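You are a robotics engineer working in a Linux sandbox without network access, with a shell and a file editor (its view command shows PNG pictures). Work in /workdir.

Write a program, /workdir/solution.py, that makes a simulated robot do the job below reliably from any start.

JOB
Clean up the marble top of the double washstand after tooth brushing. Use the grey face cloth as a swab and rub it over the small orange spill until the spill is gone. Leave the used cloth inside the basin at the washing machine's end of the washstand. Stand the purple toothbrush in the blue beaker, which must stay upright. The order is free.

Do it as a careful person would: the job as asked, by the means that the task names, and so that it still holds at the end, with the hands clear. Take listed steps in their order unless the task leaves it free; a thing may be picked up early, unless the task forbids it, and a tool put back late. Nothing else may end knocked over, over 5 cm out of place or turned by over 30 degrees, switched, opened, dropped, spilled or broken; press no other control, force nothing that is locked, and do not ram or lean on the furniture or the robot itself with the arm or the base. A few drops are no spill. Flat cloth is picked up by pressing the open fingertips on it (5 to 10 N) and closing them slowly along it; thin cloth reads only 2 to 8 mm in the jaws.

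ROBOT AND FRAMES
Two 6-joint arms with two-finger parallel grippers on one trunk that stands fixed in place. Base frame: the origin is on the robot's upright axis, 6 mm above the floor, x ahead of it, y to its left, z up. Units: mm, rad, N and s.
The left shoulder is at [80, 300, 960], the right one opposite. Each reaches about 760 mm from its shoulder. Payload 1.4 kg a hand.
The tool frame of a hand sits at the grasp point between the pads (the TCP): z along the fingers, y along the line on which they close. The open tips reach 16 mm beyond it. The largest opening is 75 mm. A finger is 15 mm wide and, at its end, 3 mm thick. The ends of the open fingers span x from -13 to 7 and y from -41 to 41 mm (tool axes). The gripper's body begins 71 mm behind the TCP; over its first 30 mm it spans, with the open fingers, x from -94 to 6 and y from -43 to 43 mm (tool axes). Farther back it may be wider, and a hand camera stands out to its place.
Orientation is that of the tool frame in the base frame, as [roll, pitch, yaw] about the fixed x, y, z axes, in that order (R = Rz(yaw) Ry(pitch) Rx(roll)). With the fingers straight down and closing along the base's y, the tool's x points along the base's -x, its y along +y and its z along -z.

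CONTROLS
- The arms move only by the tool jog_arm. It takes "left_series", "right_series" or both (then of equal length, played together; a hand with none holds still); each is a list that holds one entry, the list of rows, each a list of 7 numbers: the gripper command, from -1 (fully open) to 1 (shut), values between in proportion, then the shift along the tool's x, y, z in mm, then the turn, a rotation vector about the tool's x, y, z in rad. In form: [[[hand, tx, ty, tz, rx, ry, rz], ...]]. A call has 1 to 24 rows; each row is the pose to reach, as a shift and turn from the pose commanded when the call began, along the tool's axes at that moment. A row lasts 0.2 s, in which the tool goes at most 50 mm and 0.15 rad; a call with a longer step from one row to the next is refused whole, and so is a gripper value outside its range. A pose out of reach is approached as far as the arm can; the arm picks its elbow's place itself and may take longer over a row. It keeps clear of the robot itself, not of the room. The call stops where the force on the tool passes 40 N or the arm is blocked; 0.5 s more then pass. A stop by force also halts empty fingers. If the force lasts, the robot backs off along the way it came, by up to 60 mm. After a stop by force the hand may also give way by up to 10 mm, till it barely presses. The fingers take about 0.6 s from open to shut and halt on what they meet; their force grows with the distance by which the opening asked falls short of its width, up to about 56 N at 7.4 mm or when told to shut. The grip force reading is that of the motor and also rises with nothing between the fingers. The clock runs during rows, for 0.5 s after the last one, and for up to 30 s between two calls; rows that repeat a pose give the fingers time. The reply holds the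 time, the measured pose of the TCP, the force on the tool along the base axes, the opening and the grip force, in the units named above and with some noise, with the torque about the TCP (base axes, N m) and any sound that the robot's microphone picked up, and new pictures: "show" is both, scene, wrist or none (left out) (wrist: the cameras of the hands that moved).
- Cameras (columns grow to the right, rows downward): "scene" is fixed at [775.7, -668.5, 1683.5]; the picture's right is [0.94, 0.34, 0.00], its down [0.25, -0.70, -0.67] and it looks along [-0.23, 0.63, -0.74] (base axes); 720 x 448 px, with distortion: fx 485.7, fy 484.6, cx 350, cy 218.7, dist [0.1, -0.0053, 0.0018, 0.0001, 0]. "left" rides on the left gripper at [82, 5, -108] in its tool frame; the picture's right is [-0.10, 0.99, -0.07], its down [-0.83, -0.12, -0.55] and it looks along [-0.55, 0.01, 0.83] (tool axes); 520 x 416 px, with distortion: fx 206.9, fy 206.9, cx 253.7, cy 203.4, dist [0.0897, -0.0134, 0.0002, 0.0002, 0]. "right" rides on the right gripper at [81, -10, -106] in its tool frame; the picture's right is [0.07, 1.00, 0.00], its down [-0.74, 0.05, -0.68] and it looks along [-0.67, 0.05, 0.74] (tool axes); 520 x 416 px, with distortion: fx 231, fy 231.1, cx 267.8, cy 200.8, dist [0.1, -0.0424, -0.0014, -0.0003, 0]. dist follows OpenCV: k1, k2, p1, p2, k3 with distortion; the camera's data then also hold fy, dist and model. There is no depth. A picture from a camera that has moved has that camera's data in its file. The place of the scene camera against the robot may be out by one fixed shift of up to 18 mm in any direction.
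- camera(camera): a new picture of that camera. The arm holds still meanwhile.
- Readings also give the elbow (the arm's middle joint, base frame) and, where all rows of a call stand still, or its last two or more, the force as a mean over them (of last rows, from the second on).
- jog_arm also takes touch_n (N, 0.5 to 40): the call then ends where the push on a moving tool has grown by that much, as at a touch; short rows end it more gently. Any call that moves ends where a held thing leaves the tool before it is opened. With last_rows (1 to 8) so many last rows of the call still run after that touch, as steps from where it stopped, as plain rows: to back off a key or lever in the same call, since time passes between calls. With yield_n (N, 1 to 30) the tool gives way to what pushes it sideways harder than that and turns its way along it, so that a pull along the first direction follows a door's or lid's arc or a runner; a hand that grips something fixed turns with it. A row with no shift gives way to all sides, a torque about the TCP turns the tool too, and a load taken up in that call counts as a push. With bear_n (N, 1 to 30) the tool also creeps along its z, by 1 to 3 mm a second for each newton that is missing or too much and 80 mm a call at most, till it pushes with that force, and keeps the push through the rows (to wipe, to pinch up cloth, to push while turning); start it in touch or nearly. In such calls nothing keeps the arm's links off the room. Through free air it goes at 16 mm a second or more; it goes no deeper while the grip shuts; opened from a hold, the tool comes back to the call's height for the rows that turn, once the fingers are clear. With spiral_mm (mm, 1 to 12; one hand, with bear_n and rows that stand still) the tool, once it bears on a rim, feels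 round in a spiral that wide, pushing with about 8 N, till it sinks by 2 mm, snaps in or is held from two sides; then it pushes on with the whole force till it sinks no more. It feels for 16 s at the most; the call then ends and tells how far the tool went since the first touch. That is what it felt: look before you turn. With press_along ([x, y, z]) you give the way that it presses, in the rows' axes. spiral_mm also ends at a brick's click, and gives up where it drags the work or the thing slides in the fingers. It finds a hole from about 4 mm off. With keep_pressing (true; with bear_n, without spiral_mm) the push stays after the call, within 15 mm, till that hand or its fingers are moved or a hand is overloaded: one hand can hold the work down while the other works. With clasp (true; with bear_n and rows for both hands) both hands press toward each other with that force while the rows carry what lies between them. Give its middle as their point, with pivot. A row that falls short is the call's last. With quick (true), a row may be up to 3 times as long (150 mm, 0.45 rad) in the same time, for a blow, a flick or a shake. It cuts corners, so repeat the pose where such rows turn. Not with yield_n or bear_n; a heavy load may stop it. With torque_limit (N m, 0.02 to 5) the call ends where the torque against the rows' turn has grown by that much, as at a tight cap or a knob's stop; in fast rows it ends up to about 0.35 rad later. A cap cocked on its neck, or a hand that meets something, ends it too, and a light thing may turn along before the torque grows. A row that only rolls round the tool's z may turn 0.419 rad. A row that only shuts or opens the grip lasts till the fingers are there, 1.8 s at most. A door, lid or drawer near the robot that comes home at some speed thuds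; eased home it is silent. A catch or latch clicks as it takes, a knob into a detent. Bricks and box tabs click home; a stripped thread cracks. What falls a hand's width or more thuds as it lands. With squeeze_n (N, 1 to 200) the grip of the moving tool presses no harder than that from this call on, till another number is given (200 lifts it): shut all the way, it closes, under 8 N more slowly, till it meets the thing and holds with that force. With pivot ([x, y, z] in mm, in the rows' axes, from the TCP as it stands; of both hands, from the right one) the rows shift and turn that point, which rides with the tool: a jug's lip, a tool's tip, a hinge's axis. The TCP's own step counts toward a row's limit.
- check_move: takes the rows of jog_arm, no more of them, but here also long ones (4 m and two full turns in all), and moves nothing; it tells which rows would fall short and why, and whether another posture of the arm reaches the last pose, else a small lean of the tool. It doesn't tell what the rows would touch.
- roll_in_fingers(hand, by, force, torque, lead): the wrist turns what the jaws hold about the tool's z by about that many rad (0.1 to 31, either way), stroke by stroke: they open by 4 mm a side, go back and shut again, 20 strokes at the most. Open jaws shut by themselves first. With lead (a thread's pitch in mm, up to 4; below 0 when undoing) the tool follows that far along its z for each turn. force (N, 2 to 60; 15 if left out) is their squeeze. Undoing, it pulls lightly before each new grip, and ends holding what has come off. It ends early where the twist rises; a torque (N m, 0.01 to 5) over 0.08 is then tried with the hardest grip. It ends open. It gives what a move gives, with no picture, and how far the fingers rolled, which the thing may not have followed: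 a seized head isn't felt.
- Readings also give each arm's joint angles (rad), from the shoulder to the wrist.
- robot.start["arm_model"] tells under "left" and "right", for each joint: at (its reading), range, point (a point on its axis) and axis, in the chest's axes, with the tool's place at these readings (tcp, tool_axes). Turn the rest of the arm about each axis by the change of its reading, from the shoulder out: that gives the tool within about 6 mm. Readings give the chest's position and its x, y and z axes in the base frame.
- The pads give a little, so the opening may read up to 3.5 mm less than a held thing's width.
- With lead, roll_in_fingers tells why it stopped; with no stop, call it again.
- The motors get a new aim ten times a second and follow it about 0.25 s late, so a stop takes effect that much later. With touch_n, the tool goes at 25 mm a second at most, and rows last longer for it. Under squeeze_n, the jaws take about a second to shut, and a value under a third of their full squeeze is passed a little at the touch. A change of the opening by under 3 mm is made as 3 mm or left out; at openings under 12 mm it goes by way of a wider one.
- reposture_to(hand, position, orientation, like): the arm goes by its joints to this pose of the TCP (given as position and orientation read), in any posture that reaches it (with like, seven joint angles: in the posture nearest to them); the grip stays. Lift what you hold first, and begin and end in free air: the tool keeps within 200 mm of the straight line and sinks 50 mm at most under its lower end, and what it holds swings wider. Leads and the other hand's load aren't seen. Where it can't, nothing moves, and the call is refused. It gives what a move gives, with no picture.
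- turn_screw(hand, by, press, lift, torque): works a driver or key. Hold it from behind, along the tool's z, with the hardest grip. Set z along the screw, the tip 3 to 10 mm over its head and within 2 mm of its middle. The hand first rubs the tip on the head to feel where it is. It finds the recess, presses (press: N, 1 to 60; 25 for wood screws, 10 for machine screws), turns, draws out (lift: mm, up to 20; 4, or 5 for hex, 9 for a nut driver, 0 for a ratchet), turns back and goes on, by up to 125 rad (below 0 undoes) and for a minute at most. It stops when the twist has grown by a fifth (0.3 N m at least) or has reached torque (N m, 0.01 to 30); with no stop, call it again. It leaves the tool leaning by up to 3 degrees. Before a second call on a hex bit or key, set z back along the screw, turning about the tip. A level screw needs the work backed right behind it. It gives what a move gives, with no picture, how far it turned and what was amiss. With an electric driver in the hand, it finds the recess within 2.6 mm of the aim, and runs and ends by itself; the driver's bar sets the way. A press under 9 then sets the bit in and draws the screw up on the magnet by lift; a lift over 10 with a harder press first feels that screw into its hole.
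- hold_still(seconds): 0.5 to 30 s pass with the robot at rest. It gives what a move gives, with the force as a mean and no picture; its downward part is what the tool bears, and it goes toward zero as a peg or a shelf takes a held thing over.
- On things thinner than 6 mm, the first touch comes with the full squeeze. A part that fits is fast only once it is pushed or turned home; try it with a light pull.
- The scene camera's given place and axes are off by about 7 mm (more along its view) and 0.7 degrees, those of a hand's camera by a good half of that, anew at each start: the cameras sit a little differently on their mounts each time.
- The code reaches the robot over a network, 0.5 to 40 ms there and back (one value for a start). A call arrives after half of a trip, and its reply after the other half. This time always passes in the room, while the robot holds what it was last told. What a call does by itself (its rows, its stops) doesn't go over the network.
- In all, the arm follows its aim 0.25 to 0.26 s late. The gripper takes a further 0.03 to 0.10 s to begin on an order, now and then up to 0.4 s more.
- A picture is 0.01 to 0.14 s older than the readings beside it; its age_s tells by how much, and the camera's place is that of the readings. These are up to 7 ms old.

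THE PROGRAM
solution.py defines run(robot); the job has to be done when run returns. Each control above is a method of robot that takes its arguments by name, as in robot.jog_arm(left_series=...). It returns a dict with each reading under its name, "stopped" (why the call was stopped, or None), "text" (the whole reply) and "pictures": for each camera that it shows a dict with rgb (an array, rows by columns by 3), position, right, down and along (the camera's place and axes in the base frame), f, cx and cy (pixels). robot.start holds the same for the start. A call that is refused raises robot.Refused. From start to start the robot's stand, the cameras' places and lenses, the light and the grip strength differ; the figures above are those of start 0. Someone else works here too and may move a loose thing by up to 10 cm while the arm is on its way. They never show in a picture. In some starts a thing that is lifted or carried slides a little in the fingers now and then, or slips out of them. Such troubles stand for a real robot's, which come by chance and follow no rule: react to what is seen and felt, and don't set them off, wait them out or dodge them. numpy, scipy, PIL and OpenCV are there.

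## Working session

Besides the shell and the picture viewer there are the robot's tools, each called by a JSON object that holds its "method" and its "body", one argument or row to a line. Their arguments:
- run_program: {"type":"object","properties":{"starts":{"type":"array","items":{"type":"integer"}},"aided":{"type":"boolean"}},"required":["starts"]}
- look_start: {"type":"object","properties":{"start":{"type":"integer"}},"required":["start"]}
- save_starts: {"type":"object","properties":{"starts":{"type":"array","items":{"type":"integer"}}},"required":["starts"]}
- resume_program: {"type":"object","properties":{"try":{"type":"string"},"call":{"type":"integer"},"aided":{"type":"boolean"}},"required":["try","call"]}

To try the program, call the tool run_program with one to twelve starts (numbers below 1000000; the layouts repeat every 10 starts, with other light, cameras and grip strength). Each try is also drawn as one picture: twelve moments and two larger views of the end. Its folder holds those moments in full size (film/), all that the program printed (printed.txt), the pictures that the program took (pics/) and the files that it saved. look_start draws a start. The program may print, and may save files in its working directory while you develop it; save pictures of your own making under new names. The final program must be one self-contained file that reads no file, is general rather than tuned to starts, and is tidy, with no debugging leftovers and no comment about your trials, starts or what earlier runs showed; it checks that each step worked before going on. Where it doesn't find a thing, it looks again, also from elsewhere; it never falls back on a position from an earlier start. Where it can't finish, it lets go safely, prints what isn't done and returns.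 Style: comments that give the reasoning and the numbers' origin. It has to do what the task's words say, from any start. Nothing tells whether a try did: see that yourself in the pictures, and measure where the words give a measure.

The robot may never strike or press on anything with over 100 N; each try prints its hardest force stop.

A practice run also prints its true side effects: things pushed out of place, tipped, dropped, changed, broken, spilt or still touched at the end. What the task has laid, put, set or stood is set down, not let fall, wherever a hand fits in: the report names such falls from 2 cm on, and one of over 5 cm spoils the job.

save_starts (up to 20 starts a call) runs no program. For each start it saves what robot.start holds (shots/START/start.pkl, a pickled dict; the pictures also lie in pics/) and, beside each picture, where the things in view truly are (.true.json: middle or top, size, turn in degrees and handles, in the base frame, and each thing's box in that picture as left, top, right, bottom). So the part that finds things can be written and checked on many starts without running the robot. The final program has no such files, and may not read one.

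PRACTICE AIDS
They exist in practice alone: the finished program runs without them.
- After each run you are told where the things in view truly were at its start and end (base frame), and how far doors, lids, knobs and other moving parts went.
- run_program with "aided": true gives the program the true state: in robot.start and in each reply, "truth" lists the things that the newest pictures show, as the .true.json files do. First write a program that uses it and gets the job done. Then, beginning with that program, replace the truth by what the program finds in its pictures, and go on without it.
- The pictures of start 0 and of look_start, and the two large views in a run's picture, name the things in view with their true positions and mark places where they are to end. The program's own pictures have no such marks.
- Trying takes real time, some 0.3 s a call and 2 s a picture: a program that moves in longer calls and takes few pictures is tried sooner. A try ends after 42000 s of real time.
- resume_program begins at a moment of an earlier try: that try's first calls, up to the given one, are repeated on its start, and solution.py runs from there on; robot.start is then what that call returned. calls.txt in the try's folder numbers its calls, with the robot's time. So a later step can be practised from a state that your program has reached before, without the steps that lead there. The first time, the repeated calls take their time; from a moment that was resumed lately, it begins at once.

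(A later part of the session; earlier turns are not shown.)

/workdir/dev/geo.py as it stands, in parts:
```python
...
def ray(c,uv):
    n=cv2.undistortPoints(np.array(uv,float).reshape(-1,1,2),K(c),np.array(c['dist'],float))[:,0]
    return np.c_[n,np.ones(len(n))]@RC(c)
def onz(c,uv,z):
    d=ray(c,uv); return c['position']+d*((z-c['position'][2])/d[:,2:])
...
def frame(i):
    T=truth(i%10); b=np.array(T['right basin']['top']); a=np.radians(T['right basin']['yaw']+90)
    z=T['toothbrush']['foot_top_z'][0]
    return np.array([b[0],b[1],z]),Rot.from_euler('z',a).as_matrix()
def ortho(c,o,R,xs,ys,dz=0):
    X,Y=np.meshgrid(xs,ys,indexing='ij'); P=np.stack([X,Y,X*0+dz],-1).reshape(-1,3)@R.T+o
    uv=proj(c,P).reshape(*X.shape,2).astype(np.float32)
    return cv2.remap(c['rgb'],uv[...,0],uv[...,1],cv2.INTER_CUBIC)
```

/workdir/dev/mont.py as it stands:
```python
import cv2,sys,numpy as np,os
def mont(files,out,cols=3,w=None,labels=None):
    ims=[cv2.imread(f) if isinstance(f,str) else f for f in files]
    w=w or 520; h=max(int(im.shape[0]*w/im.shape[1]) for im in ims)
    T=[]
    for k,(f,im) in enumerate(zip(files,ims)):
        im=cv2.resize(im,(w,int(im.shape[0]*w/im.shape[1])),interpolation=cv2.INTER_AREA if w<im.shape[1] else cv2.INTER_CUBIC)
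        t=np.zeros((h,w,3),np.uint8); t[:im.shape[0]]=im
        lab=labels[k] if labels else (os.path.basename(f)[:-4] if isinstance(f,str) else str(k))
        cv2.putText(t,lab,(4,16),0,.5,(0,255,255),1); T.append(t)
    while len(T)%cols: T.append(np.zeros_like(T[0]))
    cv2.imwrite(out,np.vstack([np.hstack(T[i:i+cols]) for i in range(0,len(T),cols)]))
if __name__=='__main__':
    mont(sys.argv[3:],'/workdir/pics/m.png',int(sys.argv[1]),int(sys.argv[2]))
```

{"method": "run_program", "body": {
  "starts": [1,2,3,5,6,7,8,9],
  "aided": true
}}

```text
start 1: the program ran to its end; ended at 176 s after 137 calls; force stops 0; side effects: none; picture: runs/007_start1/film.png
truly, at the start (base frame, mm): grey face cloth middle [377.0, -242.0, 876.0], its own corners [[332.0, -180.0, 838.0], [335.0, -310.0, 837.0], [447.0, -299.0, 885.0], [436.0, -170.0, 886.0]], 75% lying open; right basin top [589.0, -229.0, 753.0], turned -86.0 degrees; toothbrush middle [339.0, 228.0, 882.0], turned -79.0 degrees; rinsing beaker middle [671.0, 153.0, 926.0], turned -80.0 degrees; right basin stopper middle [609.0, -228.0, 765.0], slid to 15.0 (shut 0.0, open 15.0); left basin stopper middle [551.0, 540.0, 765.0], slid to 15.0 (shut 0.0, open 15.0)
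truly, at the end (base frame, mm): grey face cloth middle [572.0, -177.0, 774.0], its own corners [[510.0, -218.0, 768.0], [625.0, -231.0, 747.0], [578.0, -97.0, 779.0], [558.0, -106.0, 770.0]], 45% lying open; right basin top [589.0, -229.0, 753.0], turned -86.0 degrees; toothbrush middle [650.0, 157.0, 957.0], turned 170.0 degrees; rinsing beaker middle [674.0, 153.0, 926.0], turned -81.0 degrees
truly, parts that move: right basin stopper slides from 0 (shut) to 15 (open) mm: 15 at the start, 15 to 15 on the way, 15 at the end; left basin stopper slides from 0 (shut) to 15 (open) mm: 15 at the start, 15 to 15 on the way, 15 at the end; top vanity drawer slides from 0 (shut) to 336 (open) mm: 0 at the start, 0 to 0 on the way, 0 at the end; left basin tap lever turns from 0 (shut) to 28 (open) degrees: -0 at the start, -0 to -0 on the way, -0 at the end; right basin tap lever turns from 0 (shut) to 28 (open) degrees: -0 at the start, -0 to -0 on the way, -0 at the end; second vanity drawer slides from 0 (shut) to 336 (open) mm: 0 at the start, 0 to 0 on the way, 0 at the end; right basin tap head turns from -60 (shut) to 60 (open) degrees: 22 at the start, 22 to 22 on the way, 22 at the end; lavender soap pump slides from 0 (shut) to 12 (open) mm: -0 at the start, -0 to -0 on the way, -0 at the end

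start 2: the program ran to its end; ended at 189 s after 140 calls; force stops 0; side effects: none; picture: runs/007_start2/film.png
truly, at the start (base frame, mm): grey face cloth middle [429.0, -365.0, 863.0], its own corners [[391.0, -299.0, 825.0], [381.0, -429.0, 824.0], [493.0, -429.0, 872.0], [496.0, -300.0, 872.0]], 75% lying open; right basin top [642.0, -375.0, 739.0], turned -92.0 degrees; toothbrush middle [436.0, 103.0, 868.0], turned -87.0 degrees; rinsing beaker middle [754.0, -19.0, 913.0], turned -93.0 degrees; right basin stopper middle [662.0, -375.0, 752.0], slid to 15.0 (shut 0.0, open 15.0); left basin stopper middle [683.0, 394.0, 752.0], slid to 15.0 (shut 0.0, open 15.0); top vanity drawer middle [592.0, 6.0, 746.0], slid to 0.0 (shut 0.0, open 336.0); right basin tap lever middle [793.0, -400.0, 1001.0], turned to -0.0 degrees (shut 0.0, open 28.0)
truly, at the end (base frame, mm): grey face cloth middle [640.0, -310.0, 752.0], its own corners [[600.0, -326.0, 742.0], [652.0, -361.0, 766.0], [682.0, -245.0, 758.0], [593.0, -288.0, 752.0]], 45% lying open; right basin top [642.0, -375.0, 739.0], turned -92.0 degrees; toothbrush middle [752.0, -12.0, 943.0], turned 155.0 degrees; rinsing beaker middle [774.0, -22.0, 913.0], turned -91.0 degrees
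truly, parts that move: right basin stopper slides from 0 (shut) to 15 (open) mm: 15 at the start, 15 to 15 on the way, 15 at the end; left basin stopper slides from 0 (shut) to 15 (open) mm: 15 at the start, 15 to 15 on the way, 15 at the end; top vanity drawer slides from 0 (shut) to 336 (open) mm: 0 at the start, 0 to 0 on the way, 0 at the end; right basin tap lever turns from 0 (shut) to 28 (open) degrees: -0 at the start, -0 to -0 on the way, -0 at the end; left basin tap lever turns from 0 (shut) to 28 (open) degrees: -0 at the start, -0 to -0 on the way, -0 at the end; second vanity drawer slides from 0 (shut) to 336 (open) mm: 0 at the start, 0 to 0 on the way, 0 at the end; lavender soap pump slides from 0 (shut) to 12 (open) mm: -0 at the start, -0 to -0 on the way, -0 at the end; left basin tap head turns from -60 (shut) to 60 (open) degrees: 58 at the start, 58 to 58 on the way, 58 at the end

start 3: the program ran to its end; ended at 187 s after 141 calls; force stops 0; side effects: none; picture: runs/007_start3/film.png
truly, at the start (base frame, mm): grey face cloth middle [388.0, -477.0, 877.0], its own corners [[353.0, -410.0, 839.0], [337.0, -539.0, 838.0], [449.0, -544.0, 886.0], [457.0, -415.0, 886.0]], 75% lying open; right basin top [600.0, -496.0, 753.0], turned -94.0 degrees; toothbrush middle [427.0, 29.0, 882.0], turned -85.0 degrees; rinsing beaker middle [724.0, -119.0, 927.0], turned -111.0 degrees; top vanity drawer middle [568.0, -114.0, 760.0], slid to 0.0 (shut 0.0, open 336.0); left basin stopper middle [676.0, 270.0, 766.0], slid to 15.0 (shut 0.0, open 15.0); right basin stopper middle [620.0, -498.0, 766.0], slid to 15.0 (shut 0.0, open 15.0); second vanity drawer middle [558.0, -113.0, 577.0], slid to 0.0 (shut 0.0, open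 336.0)
truly, at the end (base frame, mm): grey face cloth middle [591.0, -434.0, 765.0], its own corners [[538.0, -460.0, 763.0], [588.0, -482.0, 751.0], [631.0, -378.0, 767.0], [554.0, -404.0, 767.0]], 36% lying open; right basin top [600.0, -496.0, 753.0], turned -94.0 degrees; toothbrush middle [701.0, -125.0, 958.0], turned -165.0 degrees; rinsing beaker middle [724.0, -119.0, 927.0], turned -111.0 degrees
truly, parts that move: top vanity drawer slides from 0 (shut) to 336 (open) mm: 0 at the start, 0 to 0 on the way, 0 at the end; left basin stopper slides from 0 (shut) to 15 (open) mm: 15 at the start, 15 to 15 on the way, 15 at the end; right basin stopper slides from 0 (shut) to 15 (open) mm: 15 at the start, 15 to 15 on the way, 15 at the end; second vanity drawer slides from 0 (shut) to 336 (open) mm: 0 at the start, 0 to 0 on the way, 0 at the end; left basin tap lever turns from 0 (shut) to 28 (open) degrees: -0 at the start, -0 to -0 on the way, -0 at the end; lavender soap pump slides from 0 (shut) to 12 (open) mm: -0 at the start, -0 to -0 on the way, -0 at the end; right basin tap lever turns from 0 (shut) to 28 (open) degrees: -0 at the start, -0 to -0 on the way, -0 at the end; right basin tap head turns from -60 (shut) to 60 (open) degrees: 22 at the start, 22 to 22 on the way, 22 at the end

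start 5: the program ran to its end; ended at 185 s after 135 calls; force stops 0; side effects: none; picture: runs/007_start5/film.png
truly, at the start (base frame, mm): grey face cloth middle [451.0, -275.0, 861.0], its own corners [[410.0, -211.0, 822.0], [405.0, -341.0, 822.0], [517.0, -337.0, 869.0], [515.0, -208.0, 870.0]], 75% lying open; right basin top [663.0, -277.0, 737.0], turned -89.0 degrees; toothbrush middle [441.0, 191.0, 866.0], turned -94.0 degrees; rinsing beaker middle [777.0, 84.0, 911.0], turned -101.0 degrees; top vanity drawer middle [600.0, 102.0, 744.0], slid to 0.0 (shut 0.0, open 336.0); right basin stopper middle [683.0, -277.0, 749.0], slid to 15.0 (shut 0.0, open 15.0); left basin stopper middle [677.0, 493.0, 749.0], slid to 15.0 (shut 0.0, open 15.0); second vanity drawer middle [590.0, 102.0, 561.0], slid to 0.0 (shut 0.0, open 336.0); right basin tap lever middle [815.0, -297.0, 999.0], turned to -0.0 degrees (shut 0.0, open 28.0)
truly, at the end (base frame, mm): grey face cloth middle [647.0, -212.0, 754.0], its own corners [[628.0, -225.0, 739.0], [666.0, -278.0, 732.0], [678.0, -145.0, 756.0], [618.0, -158.0, 758.0]], 32% lying open; right basin top [663.0, -277.0, 737.0], turned -89.0 degrees; toothbrush middle [757.0, 90.0, 941.0], turned 167.0 degrees; rinsing beaker middle [780.0, 84.0, 911.0], turned -102.0 degrees
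truly, parts that move: top vanity drawer slides from 0 (shut) to 336 (open) mm: 0 at the start, 0 to 0 on the way, 0 at the end; right basin stopper slides from 0 (shut) to 15 (open) mm: 15 at the start, 15 to 15 on the way, 15 at the end; left basin stopper slides from 0 (shut) to 15 (open) mm: 15 at the start, 15 to 15 on the way, 15 at the end; second vanity drawer slides from 0 (shut) to 336 (open) mm: 0 at the start, 0 to 0 on the way, 0 at the end; right basin tap lever turns from 0 (shut) to 28 (open) degrees: -0 at the start, -0 to -0 on the way, -0 at the end; left basin tap lever turns from 0 (shut) to 28 (open) degrees: -0 at the start, -0 to -0 on the way, -0 at the end; lavender soap pump slides from 0 (shut) to 12 (open) mm: -0 at the start, -0 to -0 on the way, -0 at the end; right basin tap head turns from -60 (shut) to 60 (open) degrees: 22 at the start, 22 to 22 on the way, 22 at the end

start 6: the program ran to its end; ended at 193 s after 143 calls; force stops 0; side effects: none; picture: runs/007_start6/film.png
truly, at the start (base frame, mm): grey face cloth middle [386.0, -587.0, 895.0], its own corners [[399.0, -575.0, 890.0], [370.0, -653.0, 878.0], [361.0, -625.0, 876.0], [442.0, -551.0, 883.0]], 39% lying open; right basin top [593.0, -584.0, 753.0], turned -90.0 degrees; toothbrush middle [385.0, -71.0, 882.0], turned -90.0 degrees; rinsing beaker middle [705.0, -189.0, 926.0], turned -89.0 degrees; top vanity drawer middle [535.0, -204.0, 760.0], slid to 0.0 (shut 0.0, open 336.0); second vanity drawer middle [525.0, -204.0, 576.0], slid to 0.0 (shut 0.0, open 336.0); right basin stopper middle [613.0, -584.0, 765.0], slid to 15.0 (shut 0.0, open 15.0)
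truly, at the end (base frame, mm): grey face cloth middle [591.0, -525.0, 765.0], its own corners [[625.0, -485.0, 760.0], [592.0, -524.0, 753.0], [592.0, -544.0, 751.0], [630.0, -485.0, 761.0]], 26% lying open; right basin top [593.0, -584.0, 753.0], turned -90.0 degrees; toothbrush middle [682.0, -193.0, 957.0], turned -171.0 degrees; rinsing beaker middle [705.0, -189.0, 926.0], turned -89.0 degrees; top vanity drawer middle [535.0, -204.0, 760.0], slid to 0.0 (shut 0.0, open 336.0)
truly, parts that move: top vanity drawer slides from 0 (shut) to 336 (open) mm: 0 at the start, 0 to 0 on the way, 0 at the end; second vanity drawer slides from 0 (shut) to 336 (open) mm: 0 at the start, 0 to 0 on the way, 0 at the end; right basin stopper slides from 0 (shut) to 15 (open) mm: 15 at the start, 15 to 15 on the way, 15 at the end; nail lamp sixty seconds button slides from 0 (shut) to 3 (open) mm: -0 at the start, -0 to -0 on the way, -0 at the end; nail lamp thirty seconds button slides from 0 (shut) to 3 (open) mm: -0 at the start, -0 to -0 on the way, -0 at the end; left basin stopper slides from 0 (shut) to 15 (open) mm: 15 at the start, 15 to 15 on the way, 15 at the end; left basin tap lever turns from 0 (shut) to 28 (open) degrees: -0 at the start, -0 to -0 on the way, -0 at the end; lavender soap pump slides from 0 (shut) to 12 (open) mm: -0 at the start, -0 to -0 on the way, -0 at the end

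start 7: the program ran to its end; ended at 194 s after 150 calls; force stops 0; side effects: none; picture: runs/007_start7/film.png
truly, at the start (base frame, mm): grey face cloth middle [450.0, -222.0, 860.0], its own corners [[417.0, -153.0, 822.0], [397.0, -282.0, 821.0], [508.0, -291.0, 869.0], [521.0, -162.0, 870.0]], 75% lying open; right basin top [661.0, -248.0, 737.0], turned -96.0 degrees; toothbrush middle [514.0, 272.0, 866.0], turned -81.0 degrees; rinsing beaker middle [795.0, 117.0, 910.0], turned -93.0 degrees; right basin stopper middle [681.0, -251.0, 749.0], slid to 15.0 (shut 0.0, open 15.0); top vanity drawer middle [641.0, 135.0, 743.0], slid to 0.0 (shut 0.0, open 336.0); right basin tap lever middle [810.0, -285.0, 998.0], turned to -0.0 degrees (shut 0.0, open 28.0); second vanity drawer middle [632.0, 136.0, 560.0], slid to 0.0 (shut 0.0, open 336.0)
truly, at the end (base frame, mm): grey face cloth middle [650.0, -177.0, 751.0], its own corners [[628.0, -212.0, 740.0], [678.0, -227.0, 733.0], [662.0, -107.0, 758.0], [686.0, -116.0, 755.0]], 42% lying open; right basin top [661.0, -248.0, 737.0], turned -96.0 degrees; toothbrush middle [767.0, 121.0, 948.0], turned 160.0 degrees; rinsing beaker middle [795.0, 117.0, 910.0], turned -93.0 degrees
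truly, parts that move: right basin stopper slides from 0 (shut) to 15 (open) mm: 15 at the start, 15 to 15 on the way, 15 at the end; top vanity drawer slides from 0 (shut) to 336 (open) mm: 0 at the start, 0 to 0 on the way, 0 at the end; right basin tap lever turns from 0 (shut) to 28 (open) degrees: -0 at the start, -0 to -0 on the way, -0 at the end; second vanity drawer slides from 0 (shut) to 336 (open) mm: 0 at the start, 0 to 0 on the way, 0 at the end; left basin tap lever turns from 0 (shut) to 28 (open) degrees: -0 at the start, -0 to -0 on the way, -0 at the end; lavender soap pump slides from 0 (shut) to 12 (open) mm: -0 at the start, -0 to -0 on the way, -0 at the end; left basin stopper slides from 0 (shut) to 15 (open) mm: 15 at the start, 15 to 15 on the way, 15 at the end; left basin tap head turns from -60 (shut) to 60 (open) degrees: 58 at the start, 58 to 58 on the way, 58 at the end

start 8: the program ran to its end; ended at 180 s after 133 calls; force stops 0; side effects: none; picture: runs/007_start8/film.png
truly, at the start (base frame, mm): grey face cloth middle [452.0, -266.0, 860.0], its own corners [[405.0, -206.0, 822.0], [412.0, -336.0, 821.0], [523.0, -321.0, 869.0], [508.0, -192.0, 869.0]], 75% lying open; right basin top [663.0, -246.0, 736.0], turned -84.0 degrees; toothbrush middle [385.0, 223.0, 865.0], turned -84.0 degrees; rinsing beaker middle [712.0, 156.0, 910.0], turned -76.0 degrees; top vanity drawer middle [562.0, 124.0, 743.0], slid to 0.0 (shut 0.0, open 336.0); right basin stopper middle [683.0, -244.0, 749.0], slid to 15.0 (shut 0.0, open 15.0); left basin stopper middle [598.0, 521.0, 749.0], slid to 15.0 (shut 0.0, open 15.0); second vanity drawer middle [552.0, 123.0, 560.0], slid to 0.0 (shut 0.0, open 336.0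); left basin tap lever middle [760.0, 463.0, 998.0], turned to -0.0 degrees (shut 0.0, open 28.0); right basin tap lever middle [816.0, -251.0, 998.0], turned to -0.0 degrees (shut 0.0, open 28.0)
truly, at the end (base frame, mm): grey face cloth middle [635.0, -192.0, 753.0], its own corners [[619.0, -223.0, 738.0], [674.0, -242.0, 731.0], [641.0, -115.0, 755.0], [660.0, -127.0, 749.0]], 41% lying open; right basin top [663.0, -246.0, 736.0], turned -84.0 degrees; toothbrush middle [689.0, 161.0, 940.0], turned 169.0 degrees; rinsing beaker middle [712.0, 156.0, 910.0], turned -76.0 degrees
truly, parts that move: top vanity drawer slides from 0 (shut) to 336 (open) mm: 0 at the start, 0 to 0 on the way, 0 at the end; right basin stopper slides from 0 (shut) to 15 (open) mm: 15 at the start, 15 to 15 on the way, 15 at the end; left basin stopper slides from 0 (shut) to 15 (open) mm: 15 at the start, 15 to 15 on the way, 15 at the end; second vanity drawer slides from 0 (shut) to 336 (open) mm: 0 at the start, 0 to 0 on the way, 0 at the end; left basin tap lever turns from 0 (shut) to 28 (open) degrees: -0 at the start, -0 to -0 on the way, -0 at the end; right basin tap lever turns from 0 (shut) to 28 (open) degrees: -0 at the start, -0 to -0 on the way, -0 at the end; left basin tap head turns from -60 (shut) to 60 (open) degrees: 58 at the start, 58 to 58 on the way, 58 at the end; lavender soap pump slides from 0 (shut) to 12 (open) mm: -0 at the start, -0 to -0 on the way, -0 at the end

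start 9: the program ran to its end; ended at 213 s after 157 calls; force stops 0; side effects: none; picture: runs/007_start9/film.png
truly, at the start (base frame, mm): grey face cloth middle [434.0, -236.0, 879.0], its own corners [[509.0, -222.0, 890.0], [415.0, -310.0, 873.0], [427.0, -293.0, 873.0], [458.0, -167.0, 876.0]], 49% lying open; right basin top [657.0, -296.0, 748.0], turned -88.0 degrees; toothbrush middle [422.0, 206.0, 877.0], turned -90.0 degrees; rinsing beaker middle [773.0, 83.0, 922.0], turned -73.0 degrees; top vanity drawer middle [585.0, 82.0, 755.0], slid to 0.0 (shut 0.0, open 336.0); right basin stopper middle [677.0, -295.0, 760.0], slid to 15.0 (shut 0.0, open 15.0); left basin stopper middle [653.0, 474.0, 760.0], slid to 15.0 (shut 0.0, open 15.0); talc jar lid middle [552.0, -333.0, 506.0], turned -88.0 degrees
truly, at the end (base frame, mm): grey face cloth middle [658.0, -242.0, 762.0], its own corners [[644.0, -172.0, 764.0], [681.0, -257.0, 746.0], [688.0, -248.0, 749.0], [646.0, -231.0, 750.0]], 21% lying open; right basin top [657.0, -296.0, 748.0], turned -88.0 degrees; toothbrush middle [750.0, 89.0, 952.0], turned 166.0 degrees; rinsing beaker middle [773.0, 83.0, 922.0], turned -73.0 degrees
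truly, parts that move: top vanity drawer slides from 0 (shut) to 336 (open) mm: 0 at the start, 0 to 0 on the way, 0 at the end; right basin stopper slides from 0 (shut) to 15 (open) mm: 15 at the start, 15 to 15 on the way, 15 at the end; left basin stopper slides from 0 (shut) to 15 (open) mm: 15 at the start, 15 to 15 on the way, 15 at the end; left basin tap lever turns from 0 (shut) to 28 (open) degrees: -0 at the start, -0 to -0 on the way, -0 at the end; second vanity drawer slides from 0 (shut) to 336 (open) mm: 0 at the start, 0 to 0 on the way, 0 at the end; right basin tap lever turns from 0 (shut) to 28 (open) degrees: -0 at the start, -0 to -0 on the way, -0 at the end; lavender soap pump slides from 0 (shut) to 12 (open) mm: -0 at the start, -0 to -0 on the way, -0 at the end; left basin tap head turns from -60 (shut) to 60 (open) degrees: 58 at the start, 58 to 58 on the way, 58 at the end
```

```bash
cd /workdir/dev; cat > t4.py <<'E'
from geo import *
from mont import mont
import glob
ims=[]
def chroma(im):
    l=np.log(cv2.GaussianBlur(im.astype(np.float32),(0,0),1)+4); a=l[...,0]-l[...,2]; return a
for f in sorted(glob.glob('/workdir/runs/007_*/log.pkl')):
    L=pickle.load(open(f,'rb')); i=int(f.split('start')[1].split('/')[0]); o,R=frame(i); out=[]; m=None
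    for t,r in L:
        if t=='wiped' and 'scene' in r['pictures']:
            c=r['pictures']['scene']; im=ortho(c,o+R@[-138,357,0],R,np.arange(70,-70,-1.),np.arange(70,-70,-1.)); a=chroma(im)
            if m is None:
                a0=a-np.median(a); m=a0>.5*a0.max(); ring=(cv2.dilate(m.astype(np.uint8),np.ones((41,41)))>0)&~(cv2.dilate(m.astype(np.uint8),np.ones((15,15)))>0)
            out.append(a[m].mean()-a[ring].mean())
            if i in (1,5,6,7): ims.append(np.hstack([im[...,::-1],cv2.applyColorMap(np.clip((a-np.median(a))*800+128,0,255).astype(np.uint8),cv2.COLORMAP_JET)]))
    print(i,['%.3f'%x for x in out])
mont(ims,'/workdir/pics/m.png',5,260)
E
python3 t4.py; for s in 1 2 3 5 6 7 8 9; do echo $s $(grep -m1 "^\[(" ../runs/007_start$s/out.txt) $(grep "^lean" ../runs/007_start$s/out.txt | cut -c1-9) $(grep -c "OUT OF" ../runs/007_start$s/out.txt); grep brush ../runs/007_start$s/out.txt | sed -n '1,5p' | sed "s/.*'tilt': \([0-9]*\).*in tool\(.*\) toolx [-0-9.]* \(.*\)/\2 t\1 \3/" | tr '\n' '|'; echo; done
```

```text
1 ['0.620', '0.044', '0.002', '0.003', '0.003']
2 ['0.456', '0.005', '0.009', '-0.015', '-0.036']
3 ['0.387', '0.028', '0.053', '0.028', '0.021']
5 ['0.579', '0.022', '0.019', '0.018', '0.020']
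6 ['0.547', '0.225', '0.036', '0.014', '0.004']
7 ['0.876', '0.059', '0.002', '-0.001', '-0.001']
8 ['0.572', '0.026', '-0.010', '-0.000', '-0.009']
9 ['0.439', '0.072', '-0.000', '0.005', '0.000']
1 [(0.25, 'left', 0.35, 0, 0.25)] {'left'} lean 0.36 0
 [37.7  9.6 21. ] t6 20.7| [37.3  9.3 21.9] t3 21.7| [42.8  2.2 28.1] t57 -37.0| [51.2  1.8 31.2] t113 -87.2| [50.   2.1 31.2] t105 -85.4|
2 [(0.55, 'left', 0.05, 0, 0.25)] {'right', 'left'} lean 0.27 0
 [37.8  4.3 11.5] t1 3.1| [37.9  4.9 17.1] t7 3.9| [45.7 -1.9 22.8] t58 -48.4| [53.   5.7 22.3] t120 -70.0| [51.3  7.1 23.4] t112 -78.0|
3 [(0.25, 'right', 0.35, 0, 0.25)] {'right'} lean 0.0 0
 [35.5 -1.7 21.4] t2 21.8| [34.4 -1.9 22.8] t4 20.2| [29.8  5.3 18.1] t66 -42.1| [20.8  5.9 14.8] t117 -87.0| [23.2  5.3 14.7] t108 -84.1|
5 [(0.25, 'left', 0.35, 0, 0.25)] {'left'} lean 0.48 0
 [38.9  3.7 15.6] t0 8.9| [37.3  2.4 15.9] t2 8.3| [43.2  1.3 22.5] t55 -47.1| [55.7  0.4 21.9] t112 -75.7| [53.9  1.5 21.7] t104 -83.4|
6 [(0.25, 'right', 0.35, 0, 0.25)] {'right'} lean 0.0 0
 [33.8  0.3 23.3] t2 21.2| [33.9  1.1 24. ] t2 20.9| [36.4  0.1 22.1] t60 -39.9| [35.6  0.4 21.5] t113 -87.3| [36.4  0.8 21.5] t104 -84.2|
7 [(0.55, 'left', 0.05, 0, 0.25)] {'left'} lean 0.72 0
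 [37.6 -4.   9.4] t3 2.7| [38.4 -3.8 10.5] t2 3.4| [36.4 -2.9  6.4] t52 -47.4| [22.8 -4.6  2. ] t114 -70.1| [25.  -4.5  1.3] t106 -78.1|
8 [(0.25, 'left', 0.35, 0, 0.25)] {'left'} lean 0.42 0
 [34.  -1.8 26.2] t1 20.7| [33.1 -0.5 26.3] t2 21.2| [36.9 -1.7 20.7] t60 -38.9| [31.4 -1.4 17.6] t114 -86.9| [32.6 -1.  17.9] t105 -84.3|
9 [(0.25, 'left', 0.35, 0, 0.25)] {'left'} lean 0.39 1
 [36.7 -2.2 19.4] t0 15.1| [34.9 -0.7 20.2] t1 15.3| [38.4 -1.7 19.6] t61 -47.2| [41.3 -0.9 19.4] t112 -81.7| [41.4 -1.2 20. ] t104 -89.9|
```

View /workdir/pics/m.png

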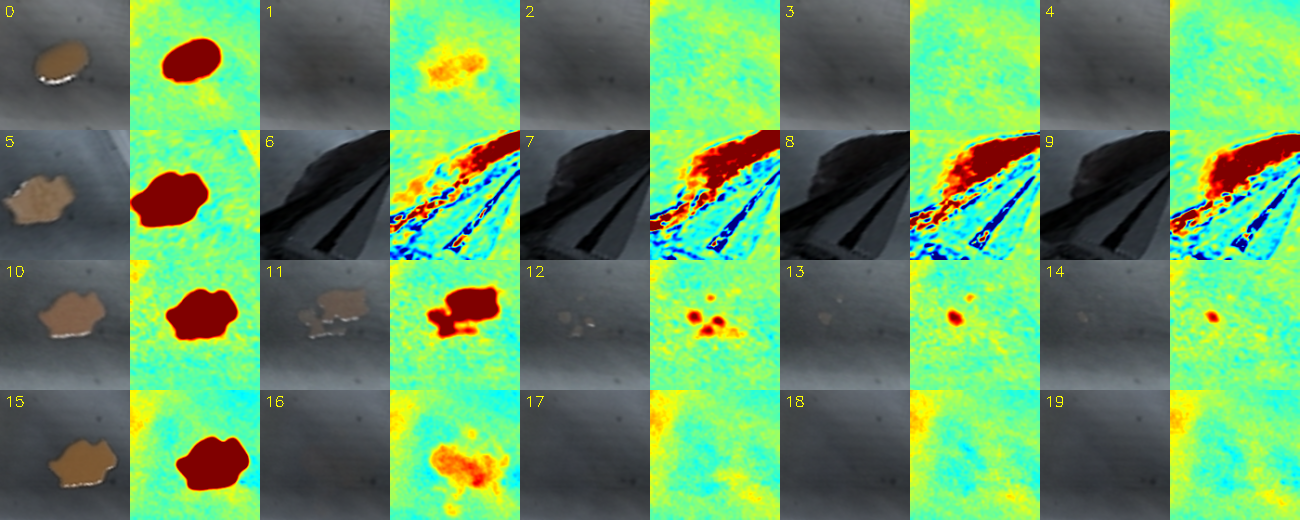

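```bash
cd /workdir/dev; cat > t5.py <<'E'
from geo import *
from mont import mont
import glob
np.set_printoptions(precision=2)
def ch(c):
    im=cv2.GaussianBlur(c['rgb'].astype(np.float32),(0,0),1); l=np.log(im+8)
    ab=np.dstack([(l[...,0]+l[...,2])/2-l[...,1],l[...,0]-l[...,2]]); v=im.mean(2)
    H,W=v.shape; uv=np.mgrid[0:W:4,0:H:4].reshape(2,-1).T; d=ray(c,uv); P=onz(c,uv,865)
    ok=(d[:,2]<0)&(P[:,0]>400)&(P[:,0]<900)&(abs(P[:,1])<800); uv=uv[ok]
    if len(uv)<50: return ab,v,np.zeros(2)
    vv=v[uv[:,1],uv[:,0]]; uv=uv[(vv>np.median(vv))&(vv<235)]
    w=np.median(ab[uv[:,1],uv[:,0]],0); return ab-w,v,w
ims=[]
for f in sorted(glob.glob('/workdir/runs/007_*/log.pkl')):
    L=pickle.load(open(f,'rb')); i=int(f.split('start')[1].split('/')[0]); out=[]
    for t,r in L:
        for n,c in r.get('pictures',{}).items():
            ab,v,w=ch(c)
            if n=='right' and i in(1,5,9): out.append(f'{t[:7]}{w}')
            if (t=='clothview') or (t=='park' and n=='scene'):
                ims.append((t,np.hstack([c['rgb'][...,::-1],cv2.applyColorMap(np.clip(ab[...,0]*800+128,0,255).astype(np.uint8),cv2.COLORMAP_JET)])))
    if out: print(i,*out)
mont([m for t,m in ims if t=='clothview'],'/workdir/pics/m.png',3,520)
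mont([m for t,m in ims if t=='park'][2:],'/workdir/pics/m2.png',2,780)
E
python3 t5.py
```

```text
1 start[-0.04 -0.12] park[-0.03 -0.12] over[-0.03 -0.12] spillvi[-0.03 -0.13] basinvi[-0.03 -0.12] clothvi[-0.03 -0.13] clothho[-0.03 -0.13] clothhe[-0.03 -0.13] clothhe[-0.03 -0.12] laid[-0.03 -0.12]
5 start[ 0.01 -0.03] park[ 0.01 -0.02] over[ 0.01 -0.03] spillvi[ 0.01 -0.03] basinvi[ 0.01 -0.02] clothvi[ 0.01 -0.03] clothho[ 0.01 -0.03] clothhe[ 0.01 -0.02] clothhe[ 0.01 -0.02] laid[ 0.01 -0.02]
9 start[ 0.07 -0.1 ] park[ 0.07 -0.09] over[ 0.07 -0.09] spillvi[ 0.07 -0.09] basinvi[ 0.07 -0.09] clothvi[ 0.07 -0.09] clothho[ 0.07 -0.1 ] clothhe[ 0.07 -0.09] clothhe[ 0.07 -0.09] laid[ 0.07 -0.09]
```

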